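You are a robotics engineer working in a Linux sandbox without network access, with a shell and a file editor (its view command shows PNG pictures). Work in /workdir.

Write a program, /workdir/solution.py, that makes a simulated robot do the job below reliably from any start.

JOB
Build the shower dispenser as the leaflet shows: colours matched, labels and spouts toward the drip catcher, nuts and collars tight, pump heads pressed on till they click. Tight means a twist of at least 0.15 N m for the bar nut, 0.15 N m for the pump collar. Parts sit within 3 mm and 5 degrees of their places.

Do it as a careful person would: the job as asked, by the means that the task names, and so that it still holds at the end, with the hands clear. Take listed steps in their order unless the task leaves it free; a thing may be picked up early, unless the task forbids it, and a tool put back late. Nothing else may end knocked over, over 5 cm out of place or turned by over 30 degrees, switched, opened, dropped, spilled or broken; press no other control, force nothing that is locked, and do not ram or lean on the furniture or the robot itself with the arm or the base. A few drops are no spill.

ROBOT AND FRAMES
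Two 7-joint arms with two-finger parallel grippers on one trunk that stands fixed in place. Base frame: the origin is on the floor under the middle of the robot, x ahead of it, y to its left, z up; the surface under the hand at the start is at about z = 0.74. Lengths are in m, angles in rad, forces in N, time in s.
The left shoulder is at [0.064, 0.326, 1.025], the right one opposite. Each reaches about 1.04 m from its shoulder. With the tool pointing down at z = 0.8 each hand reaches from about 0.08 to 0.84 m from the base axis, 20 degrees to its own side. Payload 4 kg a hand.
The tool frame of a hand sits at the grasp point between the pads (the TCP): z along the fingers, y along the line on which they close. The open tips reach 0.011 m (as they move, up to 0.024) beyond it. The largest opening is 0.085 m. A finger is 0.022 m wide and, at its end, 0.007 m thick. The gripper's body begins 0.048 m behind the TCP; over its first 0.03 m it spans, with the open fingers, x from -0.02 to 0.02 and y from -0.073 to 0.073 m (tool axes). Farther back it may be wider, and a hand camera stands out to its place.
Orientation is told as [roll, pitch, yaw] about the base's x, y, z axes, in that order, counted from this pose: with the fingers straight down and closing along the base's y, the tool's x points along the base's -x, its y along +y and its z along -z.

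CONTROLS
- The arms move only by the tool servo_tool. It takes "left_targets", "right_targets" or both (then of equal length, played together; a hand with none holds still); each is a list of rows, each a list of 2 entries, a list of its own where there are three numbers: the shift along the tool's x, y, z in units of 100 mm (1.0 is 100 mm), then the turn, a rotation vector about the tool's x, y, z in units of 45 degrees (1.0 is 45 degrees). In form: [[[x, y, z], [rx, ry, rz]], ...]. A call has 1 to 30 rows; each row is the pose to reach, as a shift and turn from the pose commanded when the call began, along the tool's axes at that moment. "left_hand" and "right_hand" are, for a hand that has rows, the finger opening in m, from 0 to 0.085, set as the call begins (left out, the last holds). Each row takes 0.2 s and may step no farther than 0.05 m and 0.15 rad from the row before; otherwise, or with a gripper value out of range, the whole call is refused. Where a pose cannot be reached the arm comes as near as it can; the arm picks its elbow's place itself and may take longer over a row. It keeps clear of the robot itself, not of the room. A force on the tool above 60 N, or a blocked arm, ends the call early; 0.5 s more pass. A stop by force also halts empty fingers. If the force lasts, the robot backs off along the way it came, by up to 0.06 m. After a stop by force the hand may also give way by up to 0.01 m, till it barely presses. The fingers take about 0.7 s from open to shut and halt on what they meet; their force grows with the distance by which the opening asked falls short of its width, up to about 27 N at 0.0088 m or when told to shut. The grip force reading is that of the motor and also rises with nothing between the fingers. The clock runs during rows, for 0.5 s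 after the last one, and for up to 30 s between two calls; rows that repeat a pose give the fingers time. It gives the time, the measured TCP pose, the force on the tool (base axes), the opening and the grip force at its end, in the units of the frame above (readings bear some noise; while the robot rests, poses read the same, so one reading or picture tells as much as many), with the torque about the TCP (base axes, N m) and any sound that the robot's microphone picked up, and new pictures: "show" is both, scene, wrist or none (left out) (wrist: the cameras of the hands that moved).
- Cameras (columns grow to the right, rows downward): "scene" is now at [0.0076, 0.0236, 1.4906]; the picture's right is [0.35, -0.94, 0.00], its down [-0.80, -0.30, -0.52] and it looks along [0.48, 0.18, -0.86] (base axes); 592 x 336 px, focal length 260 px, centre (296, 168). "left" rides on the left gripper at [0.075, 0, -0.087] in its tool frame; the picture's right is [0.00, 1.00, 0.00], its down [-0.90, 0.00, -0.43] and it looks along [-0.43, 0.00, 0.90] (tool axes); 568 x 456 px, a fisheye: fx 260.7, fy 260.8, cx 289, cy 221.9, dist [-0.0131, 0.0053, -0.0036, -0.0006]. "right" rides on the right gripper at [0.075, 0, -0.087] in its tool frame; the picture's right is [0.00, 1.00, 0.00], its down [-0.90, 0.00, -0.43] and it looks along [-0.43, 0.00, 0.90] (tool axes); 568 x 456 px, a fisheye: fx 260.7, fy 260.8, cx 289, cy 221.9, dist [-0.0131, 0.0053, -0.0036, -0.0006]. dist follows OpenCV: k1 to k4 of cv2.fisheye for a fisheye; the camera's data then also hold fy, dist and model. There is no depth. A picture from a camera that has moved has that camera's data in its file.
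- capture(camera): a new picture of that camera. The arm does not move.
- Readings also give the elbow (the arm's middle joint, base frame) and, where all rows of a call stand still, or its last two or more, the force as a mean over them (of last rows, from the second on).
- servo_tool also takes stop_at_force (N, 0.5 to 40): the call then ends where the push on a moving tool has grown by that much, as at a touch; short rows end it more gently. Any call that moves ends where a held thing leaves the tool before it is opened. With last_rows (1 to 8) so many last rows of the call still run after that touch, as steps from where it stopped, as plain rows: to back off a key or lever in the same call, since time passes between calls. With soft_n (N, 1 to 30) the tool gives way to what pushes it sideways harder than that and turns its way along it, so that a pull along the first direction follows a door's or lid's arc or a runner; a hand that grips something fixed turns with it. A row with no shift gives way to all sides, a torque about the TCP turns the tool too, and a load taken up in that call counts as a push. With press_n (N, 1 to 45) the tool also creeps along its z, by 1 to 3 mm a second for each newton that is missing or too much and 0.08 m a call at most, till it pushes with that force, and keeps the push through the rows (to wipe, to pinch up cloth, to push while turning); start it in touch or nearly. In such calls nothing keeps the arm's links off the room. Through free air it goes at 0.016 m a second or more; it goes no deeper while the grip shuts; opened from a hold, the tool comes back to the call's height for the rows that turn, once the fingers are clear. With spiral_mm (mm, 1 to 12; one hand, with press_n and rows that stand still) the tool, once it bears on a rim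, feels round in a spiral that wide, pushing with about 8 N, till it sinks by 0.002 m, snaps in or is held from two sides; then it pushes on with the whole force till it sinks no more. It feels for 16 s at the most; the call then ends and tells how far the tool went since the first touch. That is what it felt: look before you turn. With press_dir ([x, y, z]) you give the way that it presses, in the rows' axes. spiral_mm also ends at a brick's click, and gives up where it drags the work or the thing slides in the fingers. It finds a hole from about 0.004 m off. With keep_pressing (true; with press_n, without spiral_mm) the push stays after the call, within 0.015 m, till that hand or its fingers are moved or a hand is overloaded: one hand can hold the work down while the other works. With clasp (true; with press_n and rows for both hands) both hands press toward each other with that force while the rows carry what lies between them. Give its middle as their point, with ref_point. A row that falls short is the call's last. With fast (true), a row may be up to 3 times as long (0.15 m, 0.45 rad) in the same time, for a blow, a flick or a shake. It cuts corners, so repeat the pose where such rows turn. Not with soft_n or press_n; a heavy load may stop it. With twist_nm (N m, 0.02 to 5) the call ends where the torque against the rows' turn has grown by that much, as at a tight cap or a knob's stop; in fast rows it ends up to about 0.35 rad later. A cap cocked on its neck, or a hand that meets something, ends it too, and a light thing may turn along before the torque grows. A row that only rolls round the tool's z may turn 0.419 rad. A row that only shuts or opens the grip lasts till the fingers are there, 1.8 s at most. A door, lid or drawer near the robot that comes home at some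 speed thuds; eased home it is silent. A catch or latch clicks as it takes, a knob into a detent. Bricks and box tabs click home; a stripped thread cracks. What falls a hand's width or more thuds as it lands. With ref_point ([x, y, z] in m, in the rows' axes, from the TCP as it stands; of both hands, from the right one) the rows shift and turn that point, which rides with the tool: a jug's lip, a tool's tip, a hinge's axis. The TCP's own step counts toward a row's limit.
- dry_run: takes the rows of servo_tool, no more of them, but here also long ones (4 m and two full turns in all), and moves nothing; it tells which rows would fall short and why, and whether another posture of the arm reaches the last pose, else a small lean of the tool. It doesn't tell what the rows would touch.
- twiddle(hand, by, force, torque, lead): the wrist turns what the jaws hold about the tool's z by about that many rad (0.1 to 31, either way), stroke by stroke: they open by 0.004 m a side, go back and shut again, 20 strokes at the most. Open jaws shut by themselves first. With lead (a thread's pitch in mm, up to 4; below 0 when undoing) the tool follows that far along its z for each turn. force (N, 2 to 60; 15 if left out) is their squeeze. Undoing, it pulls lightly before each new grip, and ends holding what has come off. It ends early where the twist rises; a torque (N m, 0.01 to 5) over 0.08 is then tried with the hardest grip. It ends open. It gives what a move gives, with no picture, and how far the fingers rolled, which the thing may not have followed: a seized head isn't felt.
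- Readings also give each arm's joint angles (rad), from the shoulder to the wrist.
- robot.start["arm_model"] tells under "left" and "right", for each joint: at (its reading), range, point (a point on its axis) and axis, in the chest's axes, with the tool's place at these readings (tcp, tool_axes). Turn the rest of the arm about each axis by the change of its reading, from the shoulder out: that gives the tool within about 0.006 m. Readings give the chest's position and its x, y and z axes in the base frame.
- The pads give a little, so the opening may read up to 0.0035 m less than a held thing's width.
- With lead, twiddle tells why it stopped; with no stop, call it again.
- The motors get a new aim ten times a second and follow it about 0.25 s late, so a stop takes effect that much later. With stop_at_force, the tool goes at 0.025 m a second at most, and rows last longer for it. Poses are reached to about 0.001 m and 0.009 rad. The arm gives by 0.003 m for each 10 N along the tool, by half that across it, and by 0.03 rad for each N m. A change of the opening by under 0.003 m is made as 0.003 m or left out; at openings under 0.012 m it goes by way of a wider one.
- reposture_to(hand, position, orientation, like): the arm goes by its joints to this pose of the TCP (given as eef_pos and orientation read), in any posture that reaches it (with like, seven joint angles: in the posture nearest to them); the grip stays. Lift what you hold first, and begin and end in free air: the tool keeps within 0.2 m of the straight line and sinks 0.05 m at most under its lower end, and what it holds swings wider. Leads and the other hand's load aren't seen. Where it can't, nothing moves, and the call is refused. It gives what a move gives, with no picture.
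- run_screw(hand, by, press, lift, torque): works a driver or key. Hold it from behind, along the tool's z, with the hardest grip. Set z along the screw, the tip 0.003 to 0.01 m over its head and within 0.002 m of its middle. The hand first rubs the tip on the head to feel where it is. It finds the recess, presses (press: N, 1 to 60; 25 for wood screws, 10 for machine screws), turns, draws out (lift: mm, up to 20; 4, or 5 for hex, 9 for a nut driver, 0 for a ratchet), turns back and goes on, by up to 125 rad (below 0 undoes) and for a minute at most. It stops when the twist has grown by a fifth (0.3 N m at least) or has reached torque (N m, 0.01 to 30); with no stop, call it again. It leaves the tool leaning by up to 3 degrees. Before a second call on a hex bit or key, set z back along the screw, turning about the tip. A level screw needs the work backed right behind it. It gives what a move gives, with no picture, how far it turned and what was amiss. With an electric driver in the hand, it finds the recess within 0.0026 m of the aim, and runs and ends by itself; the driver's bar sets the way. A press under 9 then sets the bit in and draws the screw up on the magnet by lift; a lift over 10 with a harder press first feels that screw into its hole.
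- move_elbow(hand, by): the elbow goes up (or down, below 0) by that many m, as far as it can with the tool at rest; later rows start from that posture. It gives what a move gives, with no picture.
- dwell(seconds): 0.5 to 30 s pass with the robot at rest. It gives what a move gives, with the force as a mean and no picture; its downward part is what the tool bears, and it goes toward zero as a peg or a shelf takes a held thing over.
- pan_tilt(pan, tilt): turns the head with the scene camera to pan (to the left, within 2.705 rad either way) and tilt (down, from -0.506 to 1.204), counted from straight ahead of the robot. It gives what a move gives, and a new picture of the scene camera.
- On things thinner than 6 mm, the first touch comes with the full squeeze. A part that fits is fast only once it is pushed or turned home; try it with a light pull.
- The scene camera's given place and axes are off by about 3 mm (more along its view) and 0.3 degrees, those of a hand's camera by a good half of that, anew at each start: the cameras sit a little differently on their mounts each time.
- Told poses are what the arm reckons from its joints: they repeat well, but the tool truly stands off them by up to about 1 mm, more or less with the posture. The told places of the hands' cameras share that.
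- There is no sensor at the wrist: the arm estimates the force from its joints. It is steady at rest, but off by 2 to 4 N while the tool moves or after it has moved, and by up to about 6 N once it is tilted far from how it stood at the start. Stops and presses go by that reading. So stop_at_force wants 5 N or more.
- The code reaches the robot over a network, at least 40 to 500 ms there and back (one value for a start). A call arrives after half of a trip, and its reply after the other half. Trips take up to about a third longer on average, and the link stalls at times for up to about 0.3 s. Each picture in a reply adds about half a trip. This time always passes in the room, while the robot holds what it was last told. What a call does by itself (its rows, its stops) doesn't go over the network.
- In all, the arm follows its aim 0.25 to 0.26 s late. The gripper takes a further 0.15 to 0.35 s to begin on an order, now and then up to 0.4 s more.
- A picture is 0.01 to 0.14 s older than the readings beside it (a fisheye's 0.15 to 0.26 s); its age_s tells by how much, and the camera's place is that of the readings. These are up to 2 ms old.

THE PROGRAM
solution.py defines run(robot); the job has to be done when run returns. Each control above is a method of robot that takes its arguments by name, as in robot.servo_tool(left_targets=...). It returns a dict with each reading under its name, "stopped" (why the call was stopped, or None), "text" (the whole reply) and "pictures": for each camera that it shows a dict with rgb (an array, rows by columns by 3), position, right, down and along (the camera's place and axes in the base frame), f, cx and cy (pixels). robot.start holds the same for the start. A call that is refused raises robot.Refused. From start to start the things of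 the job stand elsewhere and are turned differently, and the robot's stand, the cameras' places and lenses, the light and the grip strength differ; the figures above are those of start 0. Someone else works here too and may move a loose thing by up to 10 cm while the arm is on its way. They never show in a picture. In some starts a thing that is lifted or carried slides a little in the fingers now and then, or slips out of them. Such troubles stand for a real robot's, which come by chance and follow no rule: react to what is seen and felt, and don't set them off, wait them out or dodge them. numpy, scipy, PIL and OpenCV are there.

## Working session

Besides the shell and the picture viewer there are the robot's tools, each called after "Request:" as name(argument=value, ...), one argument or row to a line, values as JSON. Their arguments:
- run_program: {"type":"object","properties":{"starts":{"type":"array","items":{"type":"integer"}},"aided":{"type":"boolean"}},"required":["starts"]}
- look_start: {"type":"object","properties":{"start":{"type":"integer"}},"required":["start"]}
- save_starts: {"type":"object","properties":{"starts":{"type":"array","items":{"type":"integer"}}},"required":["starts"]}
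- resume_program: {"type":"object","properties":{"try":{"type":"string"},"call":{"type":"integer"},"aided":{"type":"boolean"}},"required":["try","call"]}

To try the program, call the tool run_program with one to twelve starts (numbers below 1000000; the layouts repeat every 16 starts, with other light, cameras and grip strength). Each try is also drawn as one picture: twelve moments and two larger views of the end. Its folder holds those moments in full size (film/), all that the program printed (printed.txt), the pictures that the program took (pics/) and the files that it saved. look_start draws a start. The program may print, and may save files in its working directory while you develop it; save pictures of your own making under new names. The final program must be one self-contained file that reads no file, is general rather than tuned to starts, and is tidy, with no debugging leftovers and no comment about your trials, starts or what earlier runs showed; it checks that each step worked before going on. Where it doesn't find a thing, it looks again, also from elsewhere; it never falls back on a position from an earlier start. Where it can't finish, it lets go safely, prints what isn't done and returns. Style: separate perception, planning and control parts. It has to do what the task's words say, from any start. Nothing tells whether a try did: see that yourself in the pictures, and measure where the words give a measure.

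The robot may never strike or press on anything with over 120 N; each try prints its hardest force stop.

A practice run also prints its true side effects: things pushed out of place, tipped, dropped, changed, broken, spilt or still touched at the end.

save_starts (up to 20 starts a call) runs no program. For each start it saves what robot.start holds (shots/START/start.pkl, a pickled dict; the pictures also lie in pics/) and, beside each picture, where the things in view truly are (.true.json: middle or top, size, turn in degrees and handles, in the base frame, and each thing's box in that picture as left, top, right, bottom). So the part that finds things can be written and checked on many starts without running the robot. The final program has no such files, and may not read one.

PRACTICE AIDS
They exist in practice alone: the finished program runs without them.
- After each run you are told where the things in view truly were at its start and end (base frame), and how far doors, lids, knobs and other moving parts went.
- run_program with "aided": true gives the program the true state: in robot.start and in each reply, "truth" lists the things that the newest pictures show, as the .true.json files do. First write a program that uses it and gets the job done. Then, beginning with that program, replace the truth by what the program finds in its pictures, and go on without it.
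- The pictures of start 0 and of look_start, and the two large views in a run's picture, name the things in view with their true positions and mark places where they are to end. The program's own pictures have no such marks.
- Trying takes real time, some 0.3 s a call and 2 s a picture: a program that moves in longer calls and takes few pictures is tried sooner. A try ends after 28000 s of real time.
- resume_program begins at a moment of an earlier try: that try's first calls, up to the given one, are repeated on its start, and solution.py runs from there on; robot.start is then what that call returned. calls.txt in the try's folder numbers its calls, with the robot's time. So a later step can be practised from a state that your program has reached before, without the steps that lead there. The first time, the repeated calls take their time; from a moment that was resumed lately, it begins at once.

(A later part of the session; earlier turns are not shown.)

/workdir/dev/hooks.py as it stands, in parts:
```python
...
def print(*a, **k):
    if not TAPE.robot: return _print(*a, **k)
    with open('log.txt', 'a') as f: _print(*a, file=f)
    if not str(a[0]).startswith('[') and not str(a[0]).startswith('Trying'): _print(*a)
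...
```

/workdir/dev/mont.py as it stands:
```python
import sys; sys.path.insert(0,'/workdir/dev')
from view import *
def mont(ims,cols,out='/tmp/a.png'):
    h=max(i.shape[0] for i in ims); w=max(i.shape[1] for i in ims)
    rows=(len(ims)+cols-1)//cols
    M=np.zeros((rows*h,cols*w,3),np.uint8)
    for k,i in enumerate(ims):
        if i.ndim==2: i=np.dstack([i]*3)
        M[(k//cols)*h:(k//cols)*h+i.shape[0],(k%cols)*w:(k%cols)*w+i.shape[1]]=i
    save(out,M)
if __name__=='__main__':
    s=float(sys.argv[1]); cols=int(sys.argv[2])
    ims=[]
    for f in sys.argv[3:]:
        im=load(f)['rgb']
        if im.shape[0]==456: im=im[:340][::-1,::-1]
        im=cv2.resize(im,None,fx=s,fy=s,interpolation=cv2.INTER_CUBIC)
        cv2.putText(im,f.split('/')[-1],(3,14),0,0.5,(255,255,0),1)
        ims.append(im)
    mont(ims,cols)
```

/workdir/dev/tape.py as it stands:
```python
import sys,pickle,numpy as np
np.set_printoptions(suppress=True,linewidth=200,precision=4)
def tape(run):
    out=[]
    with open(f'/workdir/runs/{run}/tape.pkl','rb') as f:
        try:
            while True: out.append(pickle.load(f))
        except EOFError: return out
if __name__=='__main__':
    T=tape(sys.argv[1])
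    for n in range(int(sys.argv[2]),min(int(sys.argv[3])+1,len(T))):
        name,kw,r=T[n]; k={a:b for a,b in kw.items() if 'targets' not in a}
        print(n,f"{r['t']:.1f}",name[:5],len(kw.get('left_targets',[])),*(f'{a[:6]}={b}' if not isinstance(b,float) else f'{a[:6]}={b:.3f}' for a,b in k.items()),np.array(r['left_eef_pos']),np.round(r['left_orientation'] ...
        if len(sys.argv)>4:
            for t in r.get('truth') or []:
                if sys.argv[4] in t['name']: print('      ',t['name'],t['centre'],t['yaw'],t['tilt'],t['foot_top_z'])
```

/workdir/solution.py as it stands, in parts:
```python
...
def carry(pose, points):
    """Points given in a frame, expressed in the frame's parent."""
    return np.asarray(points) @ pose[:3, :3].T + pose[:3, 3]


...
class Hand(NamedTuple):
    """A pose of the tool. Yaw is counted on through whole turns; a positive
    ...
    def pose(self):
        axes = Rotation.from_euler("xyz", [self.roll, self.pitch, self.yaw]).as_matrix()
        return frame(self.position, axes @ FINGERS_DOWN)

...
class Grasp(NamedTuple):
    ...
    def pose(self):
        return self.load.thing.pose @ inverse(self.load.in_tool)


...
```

```bash
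cd /workdir && python3 dev/tape.py 032_start136 196 226 nut | cut -c1-220; ls runs/032_start136 | head -20; cat dev/show.py
```

```text
196 797.5 servo 4 [ 0.3411 -0.2414  0.8993] [0.   1.83] w 0.0 F [0.4 0.  0.1]  row 4 : the held thing left the tool; the comman
       bar nut [0.519, 0.199, 0.863] -39.0 0 [0.857, 0.87]
       bar nut [0.322, -0.245, 0.756] -80.0 90 [0.741, 0.771]
197 799.1 servo 1 [ 0.3412 -0.2413  0.9138] [0.   1.83] w 0.0 F [-1.  -0.3  0. ]  
       bar nut [0.519, 0.199, 0.863] -39.0 0 [0.857, 0.87]
       bar nut [0.322, -0.245, 0.756] -80.0 90 [0.741, 0.771]
198 801.4 servo 7 show=wrist [ 0.2038 -0.2886  0.9904] [-0.   1.8] w 0.0 F [-0.9 -1.  -1. ]  
       bar nut [0.519, 0.199, 0.863] -39.0 0 [0.857, 0.87]
       bar nut [0.322, -0.245, 0.756] -80.0 90 [0.741, 0.771]
199 803.8 servo 5 show=wrist [ 0.2008 -0.1687  0.9904] [0.   1.84] w 0.0 F [-0.3 -1.5  0.1]  
       bar nut [0.519, 0.199, 0.863] -39.0 0 [0.857, 0.87]
       bar nut [0.322, -0.245, 0.756] -80.0 90 [0.741, 0.771]
200 806.0 servo 5 show=wrist [ 0.1963 -0.0507  0.9903] [0.   1.91] w 0.0 F [-1.  -0.5  0.3]  
       bar nut [0.519, 0.199, 0.863] -39.0 0 [0.857, 0.87]
       bar nut [0.322, -0.245, 0.756] -80.0 90 [0.741, 0.771]
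201 808.3 servo 5 show=wrist [ 0.3016 -0.0581  0.9902] [0.   2.13] w 0.0 F [-0.9 -0.2 -0.4]  
       bar nut [0.519, 0.199, 0.863] -39.0 0 [0.857, 0.87]
       bar nut [0.322, -0.245, 0.756] -80.0 90 [0.741, 0.771]
202 810.5 servo 5 show=wrist [ 0.3081 -0.174   0.9898] [-0.    2.03] w 0.0 F [-0.3 -0.1 -1.8]  
       bar nut [0.519, 0.199, 0.863] -39.0 0 [0.857, 0.87]
       bar nut [0.322, -0.245, 0.756] -80.0 90 [0.741, 0.771]
203 812.9 servo 6 show=wrist [ 0.3178 -0.3041  0.9896] [0.15 1.96] w 0.0 F [-1.3 -0.4 -0.5]  
       bar nut [0.519, 0.199, 0.863] -39.0 0 [0.857, 0.87]
       bar nut [0.322, -0.245, 0.756] -80.0 90 [0.741, 0.771]
204 815.4 servo 6 show=wrist [ 0.4383 -0.3219  0.9904] [0.3  2.09] w 0.0 F [-0.5 -0.5  0.7]  
       bar nut [0.519, 0.199, 0.863] -39.0 0 [0.857, 0.87]
       bar nut [0.322, -0.245, 0.756] -80.0 90 [0.741, 0.771]
205 818.0 servo 6 show=wrist [ 0.4181 -0.1801  0.9908] [0.   2.18] w 0.0 F [-0.9 -0.2  0. ]  
       bar nut [0.519, 0.199, 0.863] -39.0 0 [0.857, 0.87]
       bar nut [0.322, -0.245, 0.756] -80.0 90 [0.741, 0.771]
206 820.2 servo 5 show=wrist [ 0.4112 -0.0651  0.9899] [0.   2.29] w 0.0 F [-0.3 -2.4 -0.2]  
       bar nut [0.519, 0.199, 0.863] -39.0 0 [0.857, 0.87]
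       bar nut [0.322, -0.245, 0.756] -80.0 90 [0.741, 0.771]
207 834.1 servo 5 [ 0.2887 -0.1777  0.9134] [-0.  2.] w 0.0 F [-1.1 -0.8  0.4]  
       bar nut [0.519, 0.199, 0.863] -39.0 0 [0.857, 0.87]
       bar nut [0.322, -0.245, 0.756] -80.0 90 [0.741, 0.771]
208 840.4 servo 27 stop_a=6.000 [ 0.2881 -0.1774  0.8062] [0. 2.] w 0.0 F [ 0.1 -1.1  1. ]  
       bar nut [0.519, 0.199, 0.863] -39.0 0 [0.857, 0.87]
       bar nut [0.322, -0.245, 0.756] -80.0 90 [0.741, 0.771]
209 841.9 servo 3 show=wrist [ 0.2881 -0.1777  0.8068] [0. 2.] w 0.0 F [ 0.1 -1.1  1. ]  
       bar nut [0.519, 0.199, 0.863] -39.0 0 [0.857, 0.87]
       bar nut [0.322, -0.245, 0.756] -80.0 90 [0.741, 0.771]
210 844.0 servo 3 [ 0.2882 -0.1778  0.9147] [0. 2.] w 0.0 F [-0.1 -1.3 -0.2]  
       bar nut [0.519, 0.199, 0.863] -39.0 0 [0.857, 0.87]
       bar nut [0.322, -0.245, 0.756] -80.0 90 [0.741, 0.771]
211 845.3 servo 2 [ 0.2375 -0.2     0.9136] [0.  1.9] w 0.0 F [-1.  -0.9 -0.2]  
       bar nut [0.519, 0.199, 0.863] -39.0 0 [0.857, 0.87]
       bar nut [0.322, -0.245, 0.756] -80.0 90 [0.741, 0.771]
212 851.6 servo 27 stop_a=6.000 [ 0.238  -0.2006  0.8067] [0.  1.9] w 0.0 F [-0.4 -1.4  0. ]  
       bar nut [0.519, 0.199, 0.863] -39.0 0 [0.857, 0.87]
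       bar nut [0.322, -0.245, 0.756] -80.0 90 [0.741, 0.771]
213 853.2 servo 3 show=wrist [ 0.2381 -0.2008  0.8071] [0.  1.9] w 0.0 F [-0.4 -1.4 -0.1]  
       bar nut [0.519, 0.199, 0.863] -39.0 0 [0.857, 0.87]
       bar nut [0.322, -0.245, 0.756] -80.0 90 [0.741, 0.771]
214 855.1 servo 3 [ 0.2373 -0.2001  0.9151] [0.  1.9] w 0.0 F [-0.2 -1.3 -0.8]  
       bar nut [0.519, 0.199, 0.863] -39.0 0 [0.857, 0.87]
       bar nut [0.322, -0.245, 0.756] -80.0 90 [0.741, 0.771]
215 856.6 servo 3 [ 0.3138 -0.2347  0.9135] [0.   1.99] w 0.0 F [-0.7 -0.7  0. ]  
       bar nut [0.519, 0.199, 0.863] -39.0 0 [0.857, 0.87]
       bar nut [0.322, -0.245, 0.756] -80.0 90 [0.741, 0.771]
216 862.8 servo 27 stop_a=6.000 [ 0.3143 -0.2348  0.8067] [0.   1.99] w 0.0 F [-1.2 -1.3  0.3]  
       bar nut [0.519, 0.199, 0.863] -39.0 0 [0.857, 0.87]
       bar nut [0.322, -0.245, 0.756] -80.0 90 [0.741, 0.771]
217 864.3 servo 3 show=wrist [ 0.3142 -0.2349  0.8069] [0.   1.99] w 0.0 F [-1.2 -1.3  0.3]  
       bar nut [0.519, 0.199, 0.863] -39.0 0 [0.857, 0.87]
       bar nut [0.322, -0.245, 0.756] -80.0 90 [0.741, 0.771]
218 866.9 servo 3 [ 0.3147 -0.2349  0.9136] [0.   1.99] w 0.0 F [ 0.2 -1.5  0.3]  
       bar nut [0.519, 0.199, 0.863] -39.0 0 [0.857, 0.87]
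       bar nut [0.322, -0.245, 0.756] -80.0 90 [0.741, 0.771]
219 868.4 servo 3 [ 0.339  -0.1553  0.9136] [0.   2.09] w 0.0 F [ 0.1 -2.3 -0.1]  
       bar nut [0.519, 0.199, 0.863] -39.0 0 [0.857, 0.87]
       bar nut [0.322, -0.245, 0.756] -80.0 90 [0.741, 0.771]
220 875.6 servo 27 stop_a=6.000 [ 0.3382 -0.1558  0.8075] [0.   2.09] w 0.0 F [ 0.  -0.3 -0.3]  
       bar nut [0.519, 0.199, 0.863] -39.0 0 [0.857, 0.87]
       bar nut [0.322, -0.245, 0.756] -80.0 90 [0.741, 0.771]
221 877.2 servo 3 show=wrist [ 0.3383 -0.1557  0.8073] [0.   2.09] w 0.0 F [-0.1 -0.3 -0.3]  
       bar nut [0.519, 0.199, 0.863] -39.0 0 [0.857, 0.87]
       bar nut [0.322, -0.245, 0.756] -80.0 90 [0.741, 0.771]
222 893.5 servo 3 [ 0.3392 -0.1557  0.917 ] [0.   2.09] w 0.0 F [-0.5 -1.4 -0.3]  
       bar nut [0.519, 0.199, 0.863] -39.0 0 [0.857, 0.87]
       bar nut [0.322, -0.245, 0.756] -80.0 90 [0.741, 0.771]
223 899.6 servo 17 left_h=0.044 [ 0.304  -0.2426  0.916 ] [ 0.94 -3.04] w 0.0439 F [ 0.7 -0.8  0.5]  
       bar nut [0.519, 0.199, 0.863] -39.0 0 [0.857, 0.87]
       bar nut [0.322, -0.245, 0.756] -80.0 90 [0.741, 0.771]
224 901.0 servo 29 stop_a=6.000 [ 0.3043 -0.2424  0.9139] [ 0.94 -3.04] w 0.0439 F [ 0.5 -0.4  1.1]  
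       bar nut [0.519, 0.199, 0.863] -39.0 0 [0.857, 0.87]
       bar nut [0.322, -0.245, 0.756] -80.0 90 [0.741, 0.771]
225 905.8 servo 17 [ 0.2883 -0.1775  0.9144] [0.   1.99] w 0.0439 F [-0.2 -0.4 -1. ]  
       bar nut [0.519, 0.199, 0.863] -39.0 0 [0.857, 0.87]
       bar nut [0.322, -0.245, 0.756] -80.0 90 [0.741, 0.771]
226 912.1 servo 27 stop_a=6.000 [ 0.2894 -0.1773  0.8096] [0.   1.99] w 0.0439 F [-0.8 -0.8  1.1]  
       bar nut [0.519, 0.199, 0.863] -39.0 0 [0.857, 0.87]
       bar nut [0.322, -0.245, 0.756] -80.0 90 [0.741, 0.771]
calls.txt
film
film.png
log.txt
notes.pkl
pics
printed.txt
solution.py
tape.pkl
# dev/py dev/show.py RUN scale cols [crop x0,y0,x1,y1] calls...
import sys,cv2,numpy as np,mont
from tape import tape
run,s,cols,*rest=sys.argv[1:]; crop=(0,0,568,380)
if ',' in rest[0]: crop=tuple(map(int,rest.pop(0).split(',')))
T=tape(run); ims=[]
for n in rest:
    if ':' in n: run,n=n.split(':'); T=tape(run)
    n=int(n)
    while not T[n][2]['pictures']: n+=1
    im=cv2.imdecode(T[n][2]['pictures']['left']['png'],1)[crop[1]:crop[3],crop[0]:crop[2]]
    im=cv2.resize(((im/255)**.75*255).astype(np.uint8),None,fx=float(s),fy=float(s),interpolation=cv2.INTER_CUBIC); cv2.putText(im,str(n),(3,14),0,0.5,(255,255,0),1); ims.append(im)
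mont.mont(ims,int(cols))
```

```bash
cd /workdir && cat src/d_planning.py
```

```text
# =============================================================================
# Planning: where the hand can be, and how to hold a part for its seat
# =============================================================================

TABLE_AREA = np.array([(0.15, -0.45), (0.85, 0.90)])
OVER_LOOSE_THINGS = TABLE + 0.150       # nothing that may have been moved stands as high
ROOMY, TAKING, LEAVING, SNUG = 0.020, 0.012, 0.008, 0.006   # by how much the fingers open round a part
WIDEST = 0.085
SIGHT_LINE = np.linspace(CAMERA, (0, 0, 0.025), 60)


class Load(NamedTuple):
    """A thing in the hand."""
    thing: Thing
    in_tool: np.ndarray
    span: float
    makeshift: bool = False     # whether the grip will only do for setting it aside
    home: np.ndarray = None     # the pose at which it may be put back


class Grasp(NamedTuple):
    cost: float
    load: Load = None           # the thing as it will lie in the hand
    opening: float = None
    blind: bool = False         # whether something hides the thing from the camera

    @property
    def pose(self):
        return self.load.thing.pose @ inverse(self.load.in_tool)


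class Reach:
    """The poses that the arm takes easily, with its elbow up."""

    UPPER_ARM, FOREARM, WRIST = 0.421, 0.314, 0.310

    def __init__(self, shoulder):
        self.shoulder = shoulder
        self.back = np.inf      # the x from which the leaflet's board slopes up

    def middle_yaw(self, position):
        return bearing(position - self.shoulder) + np.pi

    def hand(self, pose):
        return hand_of(pose, self.middle_yaw(pose[:3, 3]))

    def allows(self, hand):
        fingers = hand.pose[:3, 2]
        wrist = hand.position - self.WRIST * fingers
        arm = wrist - self.shoulder
        length, out = np.linalg.norm(arm), np.hypot(*arm[:2])
        if not 0.27 < length < 0.712 or out < 0.12 or fingers[2] > -0.5 or hand.position[0] < 0.16:
            return False
        if wrist[0] + 0.06 > self.back + 0.55 * (wrist[2] - TABLE):
            return False
        rise, gap = np.arctan2(arm[2], out), (self.UPPER_ARM ** 2 - self.FOREARM ** 2) / length
        upper_slope = rise + np.arccos((length + gap) / (2 * self.UPPER_ARM))
        fore_slope = rise - np.arccos((length - gap) / (2 * self.FOREARM))
        forearm = np.cos(fore_slope) * heading(bearing(arm)) + np.sin(fore_slope) * UP
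        return upper_slope < 1.62 and forearm @ fingers > np.cos(1.95)

    def strain(self, hand):
        """Small for an upright hand with the wrist joint in the middle of its range."""
        return (abs(hand.yaw - self.middle_yaw(hand.position)) / np.pi) ** 4 + np.hypot(hand.pitch, hand.roll)


@lru_cache(maxsize=None)
def hand_skin(opening):
    points = np.vstack([block.skin() for block in hand_blocks(opening)])
    return points[points[:, 2] > -0.175]


def bulk(opening, load=None):
    """Points over the hand and its load, in the tool frame."""
    points = hand_skin(round(opening, 3))
    return np.vstack([points, carry(load.in_tool, load.thing.shape.skin)]) if load else points


class Relief:
    """A height map of the known things, grown sideways by several margins."""

    CELL, MARGINS = 0.001, (0.002, 0.005, 0.009, 0.016)

    def __init__(self, things):
        self.low, high = TABLE_AREA
        heights = np.full(np.rint((high - self.low) / self.CELL).astype(int)[::-1], TABLE, np.float32)
        outlines = [carry(thing.pose, block.corners()) for thing in things for block in thing.shape.blocks]
        for corners in sorted(outlines, key=lambda corners: corners[:, 2].max()):
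            cv2.fillConvexPoly(heights, cv2.convexHull(self.cells(corners)), corners[:, 2].max())
        self.heights = heights
        sizes = [1 + 2 * round(margin / self.CELL) for margin in self.MARGINS]
        self.maps = np.dstack([cv2.dilate(heights, cv2.getStructuringElement(cv2.MORPH_ELLIPSE, (n, n)))
                               for n in sizes])

    def cells(self, points):
        return np.rint((points[:, :2] - self.low) / self.CELL).astype(np.int32)

    def over(self, points):
        """How high the points are over what is below them."""
        cells = (points[..., :2] - self.low).reshape(-1, points.shape[-2], 2) / self.CELL
        return points[..., 2] - lookup(self.heights, cells, cv2.INTER_NEAREST).reshape(points.shape[:-1])

    def shows(self, points, eye):
        """Which of the points an eye above can see past the known things."""
        rays = (eye - points) / np.maximum(eye[2] - points[..., 2:], 0.001)
        return np.all([self.over(points + rise * rays) > 0
                       for rise in (0.005, 0.012, 0.025, 0.045, 0.07, 0.095, 0.12)], axis=0)

    def could_bear(self, shape, pose):
        """Whether a shape so posed would neither float nor be sunk in a known thing."""
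        heights = self.over(carry(pose, shape.skin))
        return heights.min() < 0.015 and np.mean(heights < -0.005) < 0.2

    def headroom(self, points, hand):
        """Per point of the tool frame and per margin, the height over what is below."""
        points = carry(hand.pose, points)
        x, y = np.clip(self.cells(points), 0, np.array(self.maps.shape[1::-1]) - 1).T
        return points[:, 2:] - self.maps[y, x]

    def crowding(self, points, hand):
        """0 in the open, more near things, infinite where the hand would touch."""
        inside = (self.headroom(points, hand) < 0).sum(axis=0)
        return np.inf if inside[0] else np.sqrt(inside[1:]) @ (0.15, 0.05, 0.02)

    def clear_height(self, points, hand):
        """The lowest height of the TCP at which the hand is well clear here."""
        return hand.position[2] - self.headroom(points, hand)[:, -1].min() + 0.012

    def cruise_height(self, points, start, goal):
        """The lowest height of the TCP for a safe straight move between two places."""
        ends = np.array([np.r_[hand.position[:2], 0, hand[1:]] for hand in (start, goal)])
        count = 2 + int(np.abs(ends[1] - ends[0]) @ (100, 100, 0, 12, 12, 12))
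        hands = [Hand(row[:3], *row[3:]) for row in np.linspace(*ends, count)]
        return max(max(self.clear_height(points, hand),
                       OVER_LOOSE_THINGS - carry(hand.pose, points)[:, 2].min()) for hand in hands)


def askew(kind, yaw):
    return kind is HEADS and abs(np.cos(yaw)) > 0.1


def grip(kind, yaw, pitch):
    """The tool's pose in a part's frame. A leaning finger is set with its low
    corner near the part's axis, so that the pads cover as much as they can; on a
    head that is taken askew, the fingers keep off the spout."""
    axes = Hand(np.zeros(3), yaw, pitch).pose[:3, :3]
    off_middle = -0.006 * np.clip(pitch / 0.3, -1, 1)
    if askew(kind, yaw):
        off_middle = 0.0065 * np.sign(np.sin(yaw))
    low_corner = 0.011 * abs(np.sin(pitch)) + off_middle * np.sin(pitch)
    height = kind.tips + max(low_corner - kind.dip, 0)
    return frame(UP * height - axes @ (off_middle, 0, tip_reach(kind.span)), axes)


def peek(hand, thing):
    """The hand raised from a grasp till the fingertips are just over the thing."""
    top = carry(thing.pose, thing.shape.hull)[:, 2].max()
    return hand.raised(top + 0.012 - carry(hand.pose, (0, 0, tip_reach(thing.kind.span)))[2])


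def between_pads(planned, reached):
    """A part's pose in the tool frame once the pads have centred and squared it."""
    off = reached @ inverse(planned)
    return frame(off[:3, 3] * (1, 0, 1), turned(turn_of(off[:3, :3]) * (0, 1, 0))) @ planned


def pinch(thing, waist, closing, lean):
    """The tool's pose, leaning about the line on which it closes, with the pads over a
    point of a thing; the thing's width there; and how far the tips reach past the point."""
    extent = np.vstack([block.corners() for block in thing.shape.blocks
                        if block.bottom - 0.011 < waist[2] < block.top + 0.011
                        and block._replace(holes=()).margin(waist) < 0.02]) @ closing
    middle = waist + closing * ((extent.min() + extent.max()) / 2 - waist @ closing)
    across, span = thing.pose[:3, :3] @ closing, np.ptp(extent)
    level = Hand(np.zeros(3), bearing(across) - TURN / 4, 0, np.arcsin(np.clip(across[2], -1, 1)))
    axes = level.pose[:3, :3] @ turned([0, lean, 0])
    skin = (thing.shape.skin - middle) @ thing.pose[:3, :3].T @ axes
    depth = min(0.011, skin[np.abs(skin[:, 0]) < 0.011, 2].max() - 0.0007)
    return frame(carry(thing.pose, middle) - axes[:, 2] * (tip_reach(span) - depth), axes), span, depth


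class Planner:
    """Chooses hand poses that are in reach and clear of the known things."""

    LEANS = (0.0, 0.15, 0.3, 0.45, 0.6, 0.75, -0.15, -0.3, -0.45, -0.6, -0.75)
    STEEP_LEANS = (0.0, 0.3, 0.6, 0.87, 1.0, -0.3, -0.58, -0.7)

    def __init__(self, reach, things):
        self.reach, self.things, self.relief = reach, things, Relief(things)
        self.landings = {}

    def cost(self, hand, load, slack):
        """Of coming down to this pose for a part, or going up from it."""
        lowest = carry(hand.pose @ load.in_tool, load.thing.shape.hull)[:, 2].min()
        lifted = hand.raised(max(OVER_LOOSE_THINGS - lowest, load.thing.kind.entry + 0.03))
        if not (self.reach.allows(hand) and self.reach.allows(lifted)):
            return np.inf
        return self.reach.strain(hand) + self.relief.crowding(bulk(min(load.span + slack, WIDEST)), hand)

    def seating(self, load, seat):
        """The cheapest way round to set a load on its seat: (cost, its pose there)."""
        kind = load.thing.kind
        if load.makeshift:
            return np.inf, None
        poses = [seat @ upright((0, 0, 0), k * TURN / kind.seatings) for k in range(kind.seatings)]
        costs = [self.cost(self.reach.hand(pose @ inverse(load.in_tool)), load, LEAVING) for pose in poses]
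        return min(costs), poses[np.argmin(costs)]

    def landing(self, load, places):
        """The cheapest way to set a load aside, as near upright as the grip allows:
        (cost, its pose there)."""
        shape = load.thing.shape
        key = np.rint(carry(load.in_tool, [shape.middle, shape.middle + 0.03 * UP]) / 0.003).tobytes()
        if key not in self.landings:
            self.landings[key] = min(self.set_downs(load, places), key=lambda way: way[0],
                                     default=(np.inf, None))
        return self.landings[key]

    def set_downs(self, load, places):
        """The ways to set a load down. On its side, it has to lie so that it can be stood up."""
        shape = load.thing.shape
        for up in load.thing.kind.rescue.landings:
            x, y, z = load.in_tool[:3, :3] @ up
            pitch = np.arctan2(x, -z)
            if abs(y) > 0.2 or not -0.73 < pitch < 1.02:
                continue
            for place, yaw in product(places, ANY_YAW[::2]):
                tool = Hand(np.zeros(3), yaw, pitch).pose
                foot = carry(tool @ load.in_tool, shape.hull)[:, 2].min()
                fall = max(foot - carry(tool, bulk(load.span))[:, 2].min(), 0)
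                tool[:3, 3] = place - at_height(carry(tool @ load.in_tool, shape.middle), foot - fall)
                hand, pose = self.reach.hand(tool), tool @ load.in_tool
                if fall > 0.007 or self.relief.headroom(carry(load.in_tool, shape.skin),
                                                        hand)[:, 2].min() < 0:
                    continue
                cost = self.cost(hand, load, LEAVING) + 300 * fall + 10 * (1 - up[2])
                if abs(up[2]) < 0.5:
                    righting = Hand(hand.position + 0.01 * UP, bearing(pose[:3, 2]), 1.0)
                    cost += self.cost(self.reach.hand(righting.pose), load, ROOMY)
                yield cost, pose

    def takings(self, thing):
        """The ways to take a thing that stands as it should."""
        kind = thing.kind
        for yaw, lean, station in product(kind.grips, self.LEANS, kind.stations):
            tool = frame((station, 0, 0)) @ grip(kind, yaw, lean)
            hand, load = self.reach.hand(thing.pose @ tool), Load(thing, inverse(tool), kind.span)
            for slack, price in ((TAKING, 0.0), (SNUG, 1.0)):
                cost = self.cost(hand, load, slack) + price
                if np.isfinite(cost):
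                    blind = self.relief.headroom(SIGHT_LINE, peek(hand, thing))[:, 1].min() < 0
                    cost += 2 * abs(lean) + 10 * abs(station) + 1.5 * blind + askew(kind, yaw)
                    yield Grasp(cost, load, kind.span + slack, blind)

    def pinchings(self, thing):
        """The ways to take a thing that lies any way up. The hand is raised off what is
        under it, as long as the pads still cover the thing. Such a grip will do for
        the seat only on a long part that lies level, and on the stem of a core."""
        rescue, with_thing, up = thing.kind.rescue, Relief([*self.things, thing]), thing.pose[2, :3]
        for (rank, waist), closing in product(enumerate(rescue.waists), rescue.closings):
            sound = rank == 0 if thing.kind is CORES else thing.kind.long and tilt_of(thing.pose) < 0.3
            slope = abs(up @ closing)
            if thing.kind is HEADS and slope < 0.25:    # level pads get farthest past its round back
                closing, slope = (closing - up * (up @ closing)) / np.sqrt(1 - slope ** 2), 0
            for lean, slack in product(self.STEEP_LEANS if slope < 0.55 else (), (ROOMY, TAKING, SNUG)):
                tool, span, depth = pinch(thing, np.array(waist), closing, lean)
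                hand, opening = self.reach.hand(tool), min(span + slack, WIDEST)
                rise = max(0.0015 - min(with_thing.headroom(bulk(opening), hand)[:, 0].min(),
                                        self.relief.headroom(bulk(span), hand)[:, 0].min()), 0)
                cover = depth * np.cos(lean) + 0.011 * abs(np.sin(lean)) - rise
                if cover > 0.0015:
                    hand = hand.raised(rise)
                    load = Load(thing, inverse(hand.pose) @ thing.pose, span, not sound)
                    cost = (self.cost(hand, load, slack) + 4 * slope + 0.002 / cover + 0.2 * rank
                            + 100 * (ROOMY - slack) + 40 * max(span - thing.kind.span, 0) + 0.5 * (lean < 0))
                    yield Grasp(cost, load, opening)

    def grasp(self, thing, seat, places, shunned=()):
        """The cheapest way to take a thing to its seat or, failing that, to one of the
        places. Hands like the shunned ones have failed before."""
        def price(option):
            _, closing, fingers = option.pose[:3, :3].T
            return option.cost + sum((closing @ other[:3, 1]) ** 2 * (fingers @ other[:3, 2])
                                     for other in shunned)

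        best = Grasp(np.inf)
        for ways in (self.pinchings,) if thing.fallen else (self.takings, self.pinchings):
            for option in [] if best.load else sorted(ways(thing), key=price):
                if price(option) >= best.cost - 0.1:
                    break
                onward = np.inf if seat is None else self.seating(option.load, seat)[0]
                if np.isinf(onward) and price(option) + 10 < best.cost:
                    onward = 10 + self.landing(option.load, places)[0]
                if price(option) + onward < best.cost:
                    best = option._replace(cost=price(option) + onward)
        return best

    def vantage(self, hand, point, points, floor=None):
        """A pose, turned like the hand, with the camera over a point or as nearly as
        the arm allows, and as low as is safe; None if there is none."""
        over = at_height(point, 0) - at_height(carry(hand.pose, CAMERA), 0)
        for share in (1.0, 0.6, 0.3, 0.0):
            there = hand.at(hand.position + share * over)
            lowest = (self.relief.cruise_height(points, there, there) if floor is None
                      else max(self.relief.clear_height(points, there), floor))
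            for rise in (0.0, 0.03, 0.06):
                if self.reach.allows(there.at_height(lowest + rise)):
                    return there.at_height(lowest + rise)
        return None

    def overlook(self, point, points, floor=None, yaw=None):
        """A vantage over a point, leaning if the point is too far for an upright hand."""
        middle = self.reach.middle_yaw(point)
        yaw = middle if yaw is None else middle + wrap(yaw - middle)
        hands = [self.vantage(Hand(point, yaw, lean), point, points, floor) for lean in self.LEANS]
        return min((hand for hand in hands if hand), default=None,
                   key=lambda hand: abs(hand.pitch) + 10 * spacing(carry(hand.pose, CAMERA), point))


def survey_hands(shift):
    """Poses from which the camera sees the whole table, in a loop."""
    places = [(0.36, 0.72), (0.37, 0.50), (0.39, 0.28), (0.36, 0.06), (0.36, -0.16)]
    places += [(0.52, y) for y in (-0.08, 0.12, 0.32, 0.52, 0.72)]
    return [Hand(np.array([x + shift[0], y + shift[1], 1.02]), TURN / 4) for x, y in places]


def places_over(low, high):
    """Places all over an area, in rows there and back."""
    xs, ys = (np.linspace(low[k] + 0.07, high[k] - 0.07, int(0.5 + (high[k] - low[k]) / 0.125) or 1)
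              for k in (0, 1))
    return [np.array([x, y, TABLE]) for k, x in enumerate(xs) for y in ys[::(-1) ** k]]


def places_round(reach, centre, radius):
    """Places on those sides of a point from which the camera can look back at it."""
    return [centre + radius * heading(reach.middle_yaw(centre) + k * TURN / 4) for k in (1, 2, 3)]


def calibration_hands(reach, stand):
    """High and low poses for the open hand, with the camera all round the stand."""
    centre, along = stand[:3, 3], stand[:3, 0]
    middle = reach.middle_yaw(centre)
    across = middle + wrap(yaw_of(stand) + TURN / 4 - middle, np.pi)
    diagonals = middle + wrap(yaw_of(stand) - middle, TURN / 4) + (np.arange(4) - 1.5) * TURN / 4
    high = [Hand(centre + side * 0.08 * along + 0.06 * heading(across) + 0.17 * UP, across)
            for side in (-1, 1)]
    high += [Hand(centre + 0.21 * UP, yaw) for yaw in diagonals]
    return ([hand for hand in high if reach.allows(hand)],
            [Hand(centre + 0.07 * UP, yaw) for yaw in diagonals[::-1]])


class Scene:
    """What is known of the things on the table. A thing that is in the hand, or
    hasn't been found, has no pose."""

    def __init__(self, reach):
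        self.reach = reach
        self.stand, self.rack, self.pegs = Thing(STANDS), Thing(RACKS), Thing(PEGS)
        self.loose = [Thing(BARS), Thing(CATCHERS),     # those that are easiest to tell come first
                      *(Thing(kind, colour) for kind in (FLASKS, RINGS) for colour in COLOURS),
                      *(Thing(kind) for kind in [COLLARS] * 3 + [NUTS] * 2 + [HEADS] * 3)]
        self.trays = Thing(SQUARE_TRAYS), Thing(WIDE_TRAYS)

    def unpack_rack(self):
        """Tells the cores from their rack. The pegs stand beside it, where the heads are."""
        heads = np.mean([thing.position for thing in self.loose if thing.kind is HEADS], axis=0)
        behind = carry(inverse(self.rack.pose), heads)[1] < 0
        self.pegs.pose = self.rack.pose @ upright((0, 0, 0), np.pi * behind)
        self.rack.shape = RACK
        self.loose += [Thing(CORES, pose=self.rack.pose @ frame(hole)) for hole in RACK_HOLES]

    def fitted(self, part, step):
        self.loose.remove(part)
        self.stand.shape = self.stand.shape.with_parts([(part.shape, step.seat)])

    def known(self, but=None):
        return [thing for thing in (self.stand, self.rack, *self.loose)
                if thing.pose is not None and thing is not but]

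    def planner(self, but=None):
        fixtures = [thing for thing in (*self.trays, self.pegs) if thing.pose is not None]
        return Planner(self.reach, self.known(but) + fixtures)

    def bounds(self):
        """The stretch of the table on which a fallen part may come to lie."""
        corners = np.vstack([carry(thing.pose, thing.shape.hull) for thing in self.planner().things
                             if not thing.kind.rescue])
        low, high = corners[:, :2].min(axis=0), corners[:, :2].max(axis=0)
        return np.clip([low - (0.09, 0.15), high + (0.03, 0.15)], *TABLE_AREA)

    def gap(self, point, thing):
        """How far a point is from a thing, seen from above."""
        return np.hypot(*(carry(thing.pose, thing.shape.skin) - point)[:, :2].T).min()

    def places(self, but=None):
        """The roomiest places for setting a thing aside: on the square tray, away from
        the bar's supports, and on the table beside it, away from the stand."""
        tray = self.trays[0]
        if tray.pose is None:
            return []
        pose = upright(tray.position + 0.001 * UP, wrap(yaw_of(tray.pose), TURN / 4))
        away = np.sign(tray.position[1] - self.stand.position[1])
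        grid = product((-0.015, 0.03, 0.075), np.linspace(-0.085, 0.085, 5), [TRAY - TABLE])
        on_tray = carry(pose, list(grid))
        room = [min(self.gap(place, thing) for thing in self.known(but)) for place in on_tray]
        roomy = [on_tray[k] for k in np.argsort(room)[-5:] if room[k] > 0.055]
        return [*roomy, *carry(pose, [(x, 0.21 * away, 0) for x in (-0.04, 0.03)])]

    def seat(self, step):
        return self.stand.pose @ frame(step.seat)

    def start(self, step):
        """The pose from which the step's part is screwed or pressed on, or its seat."""
        return self.seat(step) @ frame(UP * step.kind.drive)

    def sits(self, part, step, raised=0.0):
        """Whether a part is on its seat, or above it by no more than it may be raised."""
        off = inverse(self.seat(step)) @ part.pose
        period, hull = part.shape.period, part.shape.hull
        rise = (carry(off, hull) - hull)[:, 2].max()
        return (np.hypot(*off[:2, 3]) < 0.0035 and rise < raised + 0.0033
                and (not period or abs(wrap(yaw_of(off), period)) < 0.07))
```

```bash
cd /workdir && cat src/e_control.py; cat > /tmp/x.py <<'E'
from tape import tape
T=tape('032_start136')
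for n in (223,224,242,260):
    print(n,T[n][2]['text'][:900]); print()
E
dev/py /tmp/x.py
```

```text
# =============================================================================
# Control
# =============================================================================

TOUCHED, LOST_HOLD = "force on the tool changed", "left the tool"     # in the robot's replies
FELL_SHORT = "the arm fell short"


class Setback(Exception):
    """Something didn't go as planned, and the step has to be tried afresh."""


class OutOfReach(Setback):
    """The arm doesn't get to a pose."""


class Impasse(Setback):
    """A setback that another try wouldn't get round."""


class Arm:
    """Moves one hand through absolute poses by way of the relative servo rows."""

    STEP, SWING = 0.04, 0.135                           # most per row
    SCATTER = np.diag([0.0005] * 3 + [0.004] * 3) ** 2  # of reached about commanded poses
    DRIFT = np.diag([0.00012] * 3 + [0.0003] * 3) ** 2

    def __init__(self, robot, side):
        self.robot, self.side = robot, side
        self.shoulder = np.add(robot.start["chest position"],
                               at_height(robot.start["arm_model"][side]["point"][0], 0))
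        self.clicked = False
        self.read(robot.start)
        self.resume()

    def read(self, reply, yaw_near=None):
        """Takes in a reply. The whole turns of the yaw follow from the wrist joint."""
        self.reply = reply
        self.clicked |= any(sound in str(reply.get("heard")) for sound in ("snap", "click"))
        self.joints = reply[f"{self.side}_joint angles"]
        self.width = reply[f"{self.side}_grip_width"]
        self.force = np.array(reply[f"{self.side}_ft_force"])
        position = np.array(reply[f"{self.side}_eef_pos"])
        roll, pitch, yaw = reply[f"{self.side}_orientation"]
        if yaw_near is None:
            yaw_near = bearing(position - self.shoulder) + np.pi - self.joints[6]
        self.hand = Hand(position, yaw_near + wrap(yaw - yaw_near), pitch, roll)

    def resume(self):
        """After a call that steers by itself, rows count from where the hand is."""
        self.commanded, self.doubt = self.hand, self.SCATTER.copy()

    def move(self, goal=None, opening=None, step=STEP, hold=0, **options):
        """Goes straight to the goal. Returns why it was stopped, or None."""
        goal = self.commanded if goal is None else goal
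        while True:
            start = np.r_[self.commanded.position, self.commanded[1:]]
            change = np.r_[goal.position, goal[1:]] - start
            count = int(np.ceil(max(np.linalg.norm(change[:3]) / step,
                                    np.abs(change[3:]).sum() / self.SWING, 1e-9)))
            last = count + hold <= 30
            shares = np.minimum(np.arange(1, (count + hold if last else 20) + 1) / count, 1)
            path = [Hand(p[:3], *p[3:]) for p in start + shares[:, None] * change]
            asked = {key: value for key, value in options.items() if last or key != "show"}
            if opening is not None:
                asked[f"{self.side}_hand"], opening = float(opening), None
            stopped = self.follow(path, asked)
            if stopped or last:
                return stopped

    def follow(self, path, options):
        before, to_tool = self.commanded, inverse(self.commanded.pose)
        rows = [[list(step[:3, 3] / 0.1), list(turn_of(step[:3, :3]) / (np.pi / 4))]
                for step in (to_tool @ hand.pose for hand in path)]
        reply = self.robot.servo_tool(**{f"{self.side}_targets": rows}, **options)
        goal, stopped = path[-1], reply["stopped"]
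        self.read(reply, None if stopped and self.side == "left" else goal.yaw)
        travel, miss = goal.position - before.position, self.hand.position - goal.position
        if stopped and TOUCHED in stopped and travel.any():
            line = travel / np.linalg.norm(travel)
            self.commanded = goal.at(goal.position + line * (miss @ line))
        elif stopped or "press_n" in options:
            self.resume()
        elif np.linalg.norm(miss) > 0.012:
            self.resume()
            return FELL_SHORT
        else:
            self.commanded = goal
            if np.linalg.norm(travel) > 0.008 and "stop_at_force" not in options:
                self.reckon(travel)
        return stopped

    def reckon(self, travel):
        """A Kalman step on the commanded pose, which the robot doesn't tell."""
        lever = np.eye(6)
        lever[:3, 3:] = np.cross(np.eye(3), travel).T
        doubt = lever @ self.doubt @ lever.T + self.DRIFT
        gain = doubt @ np.linalg.inv(doubt + self.SCATTER)
        told, seen = self.commanded.pose, self.hand.pose
        error = np.r_[seen[:3, 3] - told[:3, 3], turn_of(seen[:3, :3] @ told[:3, :3].T)]
        self.commanded = hand_of(nudged(told, gain @ error), self.commanded.yaw)
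        self.doubt = doubt - gain @ doubt

    def lower(self, goal, force, step=0.004):
        """Feels its way down to a goal. Returns how far above it the hand ends.
        A stop that comes with headway is tried again, as the force reading drifts."""
        for _ in range(8):
            before = self.hand.position[2]
            stopped = self.move(goal, step=step, stop_at_force=force)
            if TOUCHED not in (stopped or "") or before - self.hand.position[2] < 0.001:
                break
        return self.hand.position[2] - goal.position[2]

    def feel_round(self, force, width_mm):
        """Presses down and spirals till the load sinks."""
        down = self.commanded.pose[:3, :3].T @ -UP
        self.move(hold=1, press_n=force, spiral_mm=width_mm, press_dir=list(down))

    def screw(self, by, lead, torque):
        """Turns what is between the jaws, by up to an angle. Returns the angle rolled,
        and whether the twist rose to the torque."""
        rolled, stopped = 0.0, ""
        for _ in range(8):
            turn = np.copysign(min(abs(by) - rolled, 31), by)
            self.read(self.robot.twiddle(hand=self.side, by=turn, force=15, torque=torque, lead=lead * 1000))
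            rolled += abs(self.reply.get("fingers rolled", 0.0))
            stopped = self.reply["stopped"] or ""
            if rolled > abs(by) - 1 or "rose to the torque" in stopped or "off" in stopped.split():
                break
        self.resume()
        return rolled, "rose to the torque" in stopped

    def tangled(self):
        """Whether the elbow or the wrist has swung over."""
        return self.joints[1] < 0 or max(abs(self.joints[k]) for k in (0, 2, 4)) > 1.7

    def unwind(self):
        """Brings the arm into the posture that Reach reckons with."""
        with suppress(self.robot.Refused):
            self.read(self.robot.reposture_to(
                hand=self.side, position=[0.45, 0.3, 1.12], orientation=[0, 0, 0],
                like=[-0.2, 0.3, -0.4, 1.4, 0.15, 1.45, 2.8]))
            self.resume()
223 t: 899.6
left_eef_pos: [0.304, -0.2426, 0.916]
left_orientation: [-0.005, 0.939, -3.042]
left_ft_force: [0.7, -0.8, 0.5]
left_torque: [0.14, 0.03, 0.12]
left_grip_width: 0.0439
left_gripper_force: 0.0
left_joint angles: [1.55, 0.937, -0.054, 1.227, 1.016, 1.335, -2.133]
left_elbow: [0.073, -0.009, 1.2739]
left hand out of reach, approached as far as the arm can: row 17 (row 17: the arm would meet the other arm; short by 0.006 m and 0.087 rad)
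right_eef_pos: [0.2498, -0.5799, 1.1498]
right_orientation: [0.002, -0.002, 0.0]
right_ft_force: [0.2, 0.1, -0.4]
right_torque: [-0.01, 0.04, 0.09]
right_grip_width: 0.0851
right_gripper_force: 0.0
right_joint angles: [-1.841, 0.791, -2.119, 1.504, 0.728, 1.997, 3.053]
right_elbow: [-0.0329, -0.6099, 1.3249]
left joints allow a turn about the tool's z of: [5.236, -0.524]
chest position: [-0.0, 0.0, 1.0247]
chest axes: [[1.0, 0.0, 0.0], [0.0, 1.0, 0.

224 t: 901.0
left_eef_pos: [0.3043, -0.2424, 0.9139]
left_orientation: [-0.005, 0.939, -3.042]
left_ft_force: [0.5, -0.4, 1.1]
left_torque: [0.07, 0.17, 0.02]
left_grip_width: 0.0439
left_gripper_force: 0.1
left_joint angles: [1.55, 0.941, -0.052, 1.229, 1.016, 1.333, -2.136]
left_elbow: [0.073, -0.009, 1.2729]
left hand out of reach, approached as far as the arm can: row 2 (row 2: the arm would meet the other arm; short by 0.006 m and 0.0 rad)
right_eef_pos: [0.2498, -0.5799, 1.1498]
right_orientation: [0.002, -0.002, 0.0]
right_ft_force: [0.3, 0.2, -0.5]
right_torque: [-0.04, 0.06, 0.07]
right_grip_width: 0.0851
right_gripper_force: 0.0
right_joint angles: [-1.841, 0.791, -2.119, 1.504, 0.728, 1.997, 3.053]
right_elbow: [-0.0329, -0.6099, 1.3249]
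left joints allow a turn about the tool's z of: [5.236, 0.0]
chest position: [-0.0, 0.0, 1.0247]
chest axes: [[1.0, 0.0, 0.0], [0.0, 1.0, 0.0], [

242 t: 969.2
left_eef_pos: [0.305, -0.2433, 0.9119]
left_orientation: [0.002, 0.939, -3.044]
left_ft_force: [-0.4, -0.7, 1.9]
left_torque: [0.11, 0.16, 0.06]
left_grip_width: 0.0439
left_gripper_force: 0.0
left_joint angles: [1.548, 0.939, -0.052, 1.237, 1.021, 1.321, -2.143]
left_elbow: [0.0732, -0.0091, 1.2741]
left hand out of reach, approached as far as the arm can: row 2 (row 2: the arm would meet the other arm; short by 0.005 m and 0.0 rad)
right_eef_pos: [0.2498, -0.5799, 1.1498]
right_orientation: [0.002, -0.002, 0.0]
right_ft_force: [0.4, -1.3, 1.3]
right_torque: [0.34, -0.02, 0.03]
right_grip_width: 0.0851
right_gripper_force: 0.1
right_joint angles: [-1.841, 0.791, -2.119, 1.504, 0.73, 1.998, 3.051]
right_elbow: [-0.033, -0.6099, 1.3249]
left joints allow a turn about the tool's z of: [5.236, 0.0]
chest position: [-0.0, 0.0, 1.0247]
chest axes: [[1.0, 0.0, 0.0], [0.0, 1.0, 0.0], [

260 t: 1036.6
left_eef_pos: [0.3046, -0.2434, 0.9147]
left_orientation: [-0.002, 0.939, -3.042]
left_ft_force: [0.5, 0.0, -0.6]
left_torque: [-0.01, 0.22, 0.03]
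left_grip_width: 0.0439
left_gripper_force: 0.0
left_joint angles: [1.532, 0.941, -0.086, 1.229, 1.04, 1.346, -2.145]
left_elbow: [0.078, -0.0091, 1.2731]
left hand out of reach, approached as far as the arm can: row 1 (row 1: the arm would meet the other arm; short by 0.004 m and 0.0 rad)
right_eef_pos: [0.2498, -0.5799, 1.1498]
right_orientation: [0.002, -0.002, 0.0]
right_ft_force: [-1.0, -1.4, -0.3]
right_torque: [0.28, -0.24, 0.05]
right_grip_width: 0.0851
right_gripper_force: 0.1
right_joint angles: [-1.84, 0.791, -2.119, 1.504, 0.73, 1.998, 3.051]
right_elbow: [-0.033, -0.6111, 1.3249]
left joints allow a turn about the tool's z of: [5.236, 0.0]
chest position: [-0.0, 0.0, 1.0247]
chest axes: [[1.0, 0.0, 0.0], [0.0, 1.0, 0.0],
```

```bash
cd /workdir && cat > /tmp/x.py <<'E'
from lib import *
import solution as S
h=S.Hand(np.array([0.304,-0.2426,0.916]),-3.04,0.94)
print(h.pose.round(2)); w=h.position-0.31*h.pose[:3,2]; print(w, np.linalg.norm(w-[0.064,-0.326,1.025]), S.carry(h.pose,S.CAMERA))
T=tape('032_start136'); print(T[0][2]['arm_model']['right']['point'] if 'arm_model' in T[0][2] else T[0][2].keys())
E
dev/py /tmp/x.py; grep -l "would meet" runs/0[23]*/printed.txt runs/0[23]*/calls.txt 2>/dev/null | head; cat dev/lib.py | head -60; cat dev/tape.py | head -40
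```

```text
[[ 0.59  0.1   0.8   0.3 ]
 [ 0.06 -0.99  0.08 -0.24]
 [ 0.81  0.   -0.59  0.92]
 [ 0.    0.    0.    1.  ]]
[ 0.0549 -0.268   1.0988] 0.09433285677991163 [ 0.2781 -0.2452  1.0279]
[[0.06, -0.33, -0.1284], [0.0573, -0.3346, 0.0], [0.1215, -0.3796, 0.1953], [0.1848, -0.4147, 0.393], [0.336, -0.2712, 0.3998], [0.4148, -0.2004, 0.4021], [0.4148, -0.2002, 0.2346]]
import sys,pickle,time,glob; sys.path.insert(0,'/workdir/dev')
for _f in sorted(glob.glob('/workdir/src/[a-f]_*.py')): exec(compile(open(_f).read(),_f,'exec'))
np.set_printoptions(suppress=True,linewidth=200,precision=4)
import mont as _m
def data(s,mount=np.zeros(6)):
    d=pickle.load(open(glob.glob(f'/workdir/runs/*_start{s}/data.pkl')[0],'rb')); V={}
    for l in d['log']: V.setdefault(l['tag'],[]).append(View(l['pic'],mount,frame(l['p'],l['axes']),l['w']))
    return V,d['truth']
def draw(view,shape,pose,half=None,scale=4,in_hand=False,text='',gamma=0.7):
    t=Trace(view,shape,pose,in_hand); c=t.pixels.mean(0) if len(t.pixels) else view.project(pose[:3,3])
    half=half or int(np.abs(t.pixels-c).max()+12); 
    M=np.array([[scale,0,-(c[0]-half)*scale],[0,scale,-(c[1]-half)*scale]],float)
    im=cv2.warpAffine((np.clip(view.rgb/255,0,1)**gamma*255).astype(np.uint8),M,(int(2*half*scale),)*2,flags=cv2.INTER_CUBIC)
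    for p,w in zip(t.pixels,t.weights/t.edges[:,SHARE]*.002): cv2.circle(im,tuple(((M[:,:2]@p+M[:,2])*16).astype(int)),16,(255,0,0) if w>.9 else (255,255,0) if w>.35 else (255,0,255),-1,cv2.LINE_AA,4)
    cv2.putText(im,text,(3,14),0,0.5,(255,255,255),3); cv2.putText(im,text,(3,14),0,0.5,(0,0,0),1); return im
def truth_pose(t):
    n=t['name']; y=np.radians(t['yaw']); c=np.array(t['centre'])
    if 'stand' in n: return upright(at_height(c+0.027*heading(y+np.pi/2),TABLE),y)
    if 'head' in n: return upright(at_height(c+0.0195*heading(y+np.pi/2),TRAY),y)
    return upright(at_height(c,t['foot_top_z'][0]),y)
def caldata(s):
    V,T=data(s); st=[truth_pose(t) for t in T if 'stand' in t['name']][0]
    m,p=calibrate(V['cal'],st)
    for vs in V.values():
        for v in vs: v.remount(m)
    return V,T,m,p,st
from tape import tape
def hand_at(r):
    a,b,c=r['left_orientation']; return Hand(np.array(r['left_eef_pos']),c,b,a)
def tview(T,n,mount=np.zeros(6),held=None):
    r=T[n][2]; p=r['pictures']['left']; h=hand_at(r).pose
    return View(dict(p,rgb=cv2.imdecode(p['png'],1)),mount,h,r['left_grip_width'],held and (held[0],h@held[1]))
def mm(v): return np.round(np.asarray(v)*1000,1)
def notes(run):
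    out=[]
    with open(f'/workdir/runs/{run}/notes.pkl','rb') as f:
        try:
            while True: out.append(pickle.load(f))
        except EOFError: return out
KINDS={k.name:k for k in (CATCHERS,FLASKS,BARS,NUTS,RINGS,CORES,COLLARS,HEADS)}
ALL=dict(KINDS, **{k.name:k for k in (STANDS,RACKS,SQUARE_TRAYS,WIDE_TRAYS,PEGS)})
def scene_at(run,call):
    """the scene and the thing after the search that ended at this call"""
    N=notes(run); i=[j for j,(tag,n,k) in enumerate(N) if tag=='searched' and n==call][0]
    a=[k for tag,n,k in N[:i] if tag=='search'][-1]; b=N[i][2]
    inv=[Thing(ALL[n],None,p,sh and Shape([Block(*x) for x in sh[0]],sh[1],ALL[n].shape.period)) for n,p,sh in a['known']]
    R=Reach(np.array([.06,.33,1.025])); S=Scene(R)
    S.stand=[t for t in inv if t.kind is STANDS][0]; S.rack=[t for t in inv if t.kind is RACKS][0]
    S.trays=[t for t in inv if t.kind in (SQUARE_TRAYS,WIDE_TRAYS)]; S.loose=[t for t in inv if t.kind.rescue]
    R.back=0.03+max(carry(t.pose,t.shape.hull)[:,0].max() for t in inv)
    S.pegs.pose=S.rack.pose@upright((0,0,0),np.pi*(S.rack.pose[0,1]>0))
    t=Thing(KINDS[a['kind']],a['colour'],b['pose'],fallen=b['fallen']); S.loose.append(t)
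    return S,t,a
def top_view(S,extra=(),scale=900,path='/tmp/a.png'):
    im=np.full((int(.75*scale),int(1.3*scale),3),255,np.uint8); px=lambda p:np.c_[(0.9-p[:,1])*scale,(0.85-p[:,0])*scale].astype(np.int32)
    for t in S.planner().things:
        for b in t.shape.blocks: cv2.polylines(im,[cv2.convexHull(px(carry(t.pose,b.corners())))],True,(0,0,255) if t.fallen else (0,0,0),1)
    for p in extra:
        for q in px(np.atleast_2d(p)): cv2.circle(im,tuple(map(int,q)),1,(255,0,0),-1)
    cv2.imwrite(path,im); return im
import sys,pickle,numpy as np
np.set_printoptions(suppress=True,linewidth=200,precision=4)
def tape(run):
    out=[]
    with open(f'/workdir/runs/{run}/tape.pkl','rb') as f:
        try:
            while True: out.append(pickle.load(f))
        except EOFError: return out
if __name__=='__main__':
    T=tape(sys.argv[1])
    for n in range(int(sys.argv[2]),min(int(sys.argv[3])+1,len(T))):
        name,kw,r=T[n]; k={a:b for a,b in kw.items() if 'targets' not in a}
        print(n,f"{r['t']:.1f}",name[:5],len(kw.get('left_targets',[])),*(f'{a[:6]}={b}' if not isinstance(b,float) else f'{a[:6]}={b:.3f}' for a,b in k.items()),np.array(r['left_eef_pos']),np.round(r['left_orientation'][1:],2),'w',r['left_grip_width'],'F',np.array(r['left_ft_force']),r.get('heard') or '',(r['stopped'] or '')[:70].replace('(left hand)','').replace('stopped in ',''))
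        if len(sys.argv)>4:
            for t in r.get('truth') or []:
                if sys.argv[4] in t['name']: print('      ',t['name'],t['centre'],t['yaw'],t['tilt'],t['foot_top_z'])
```

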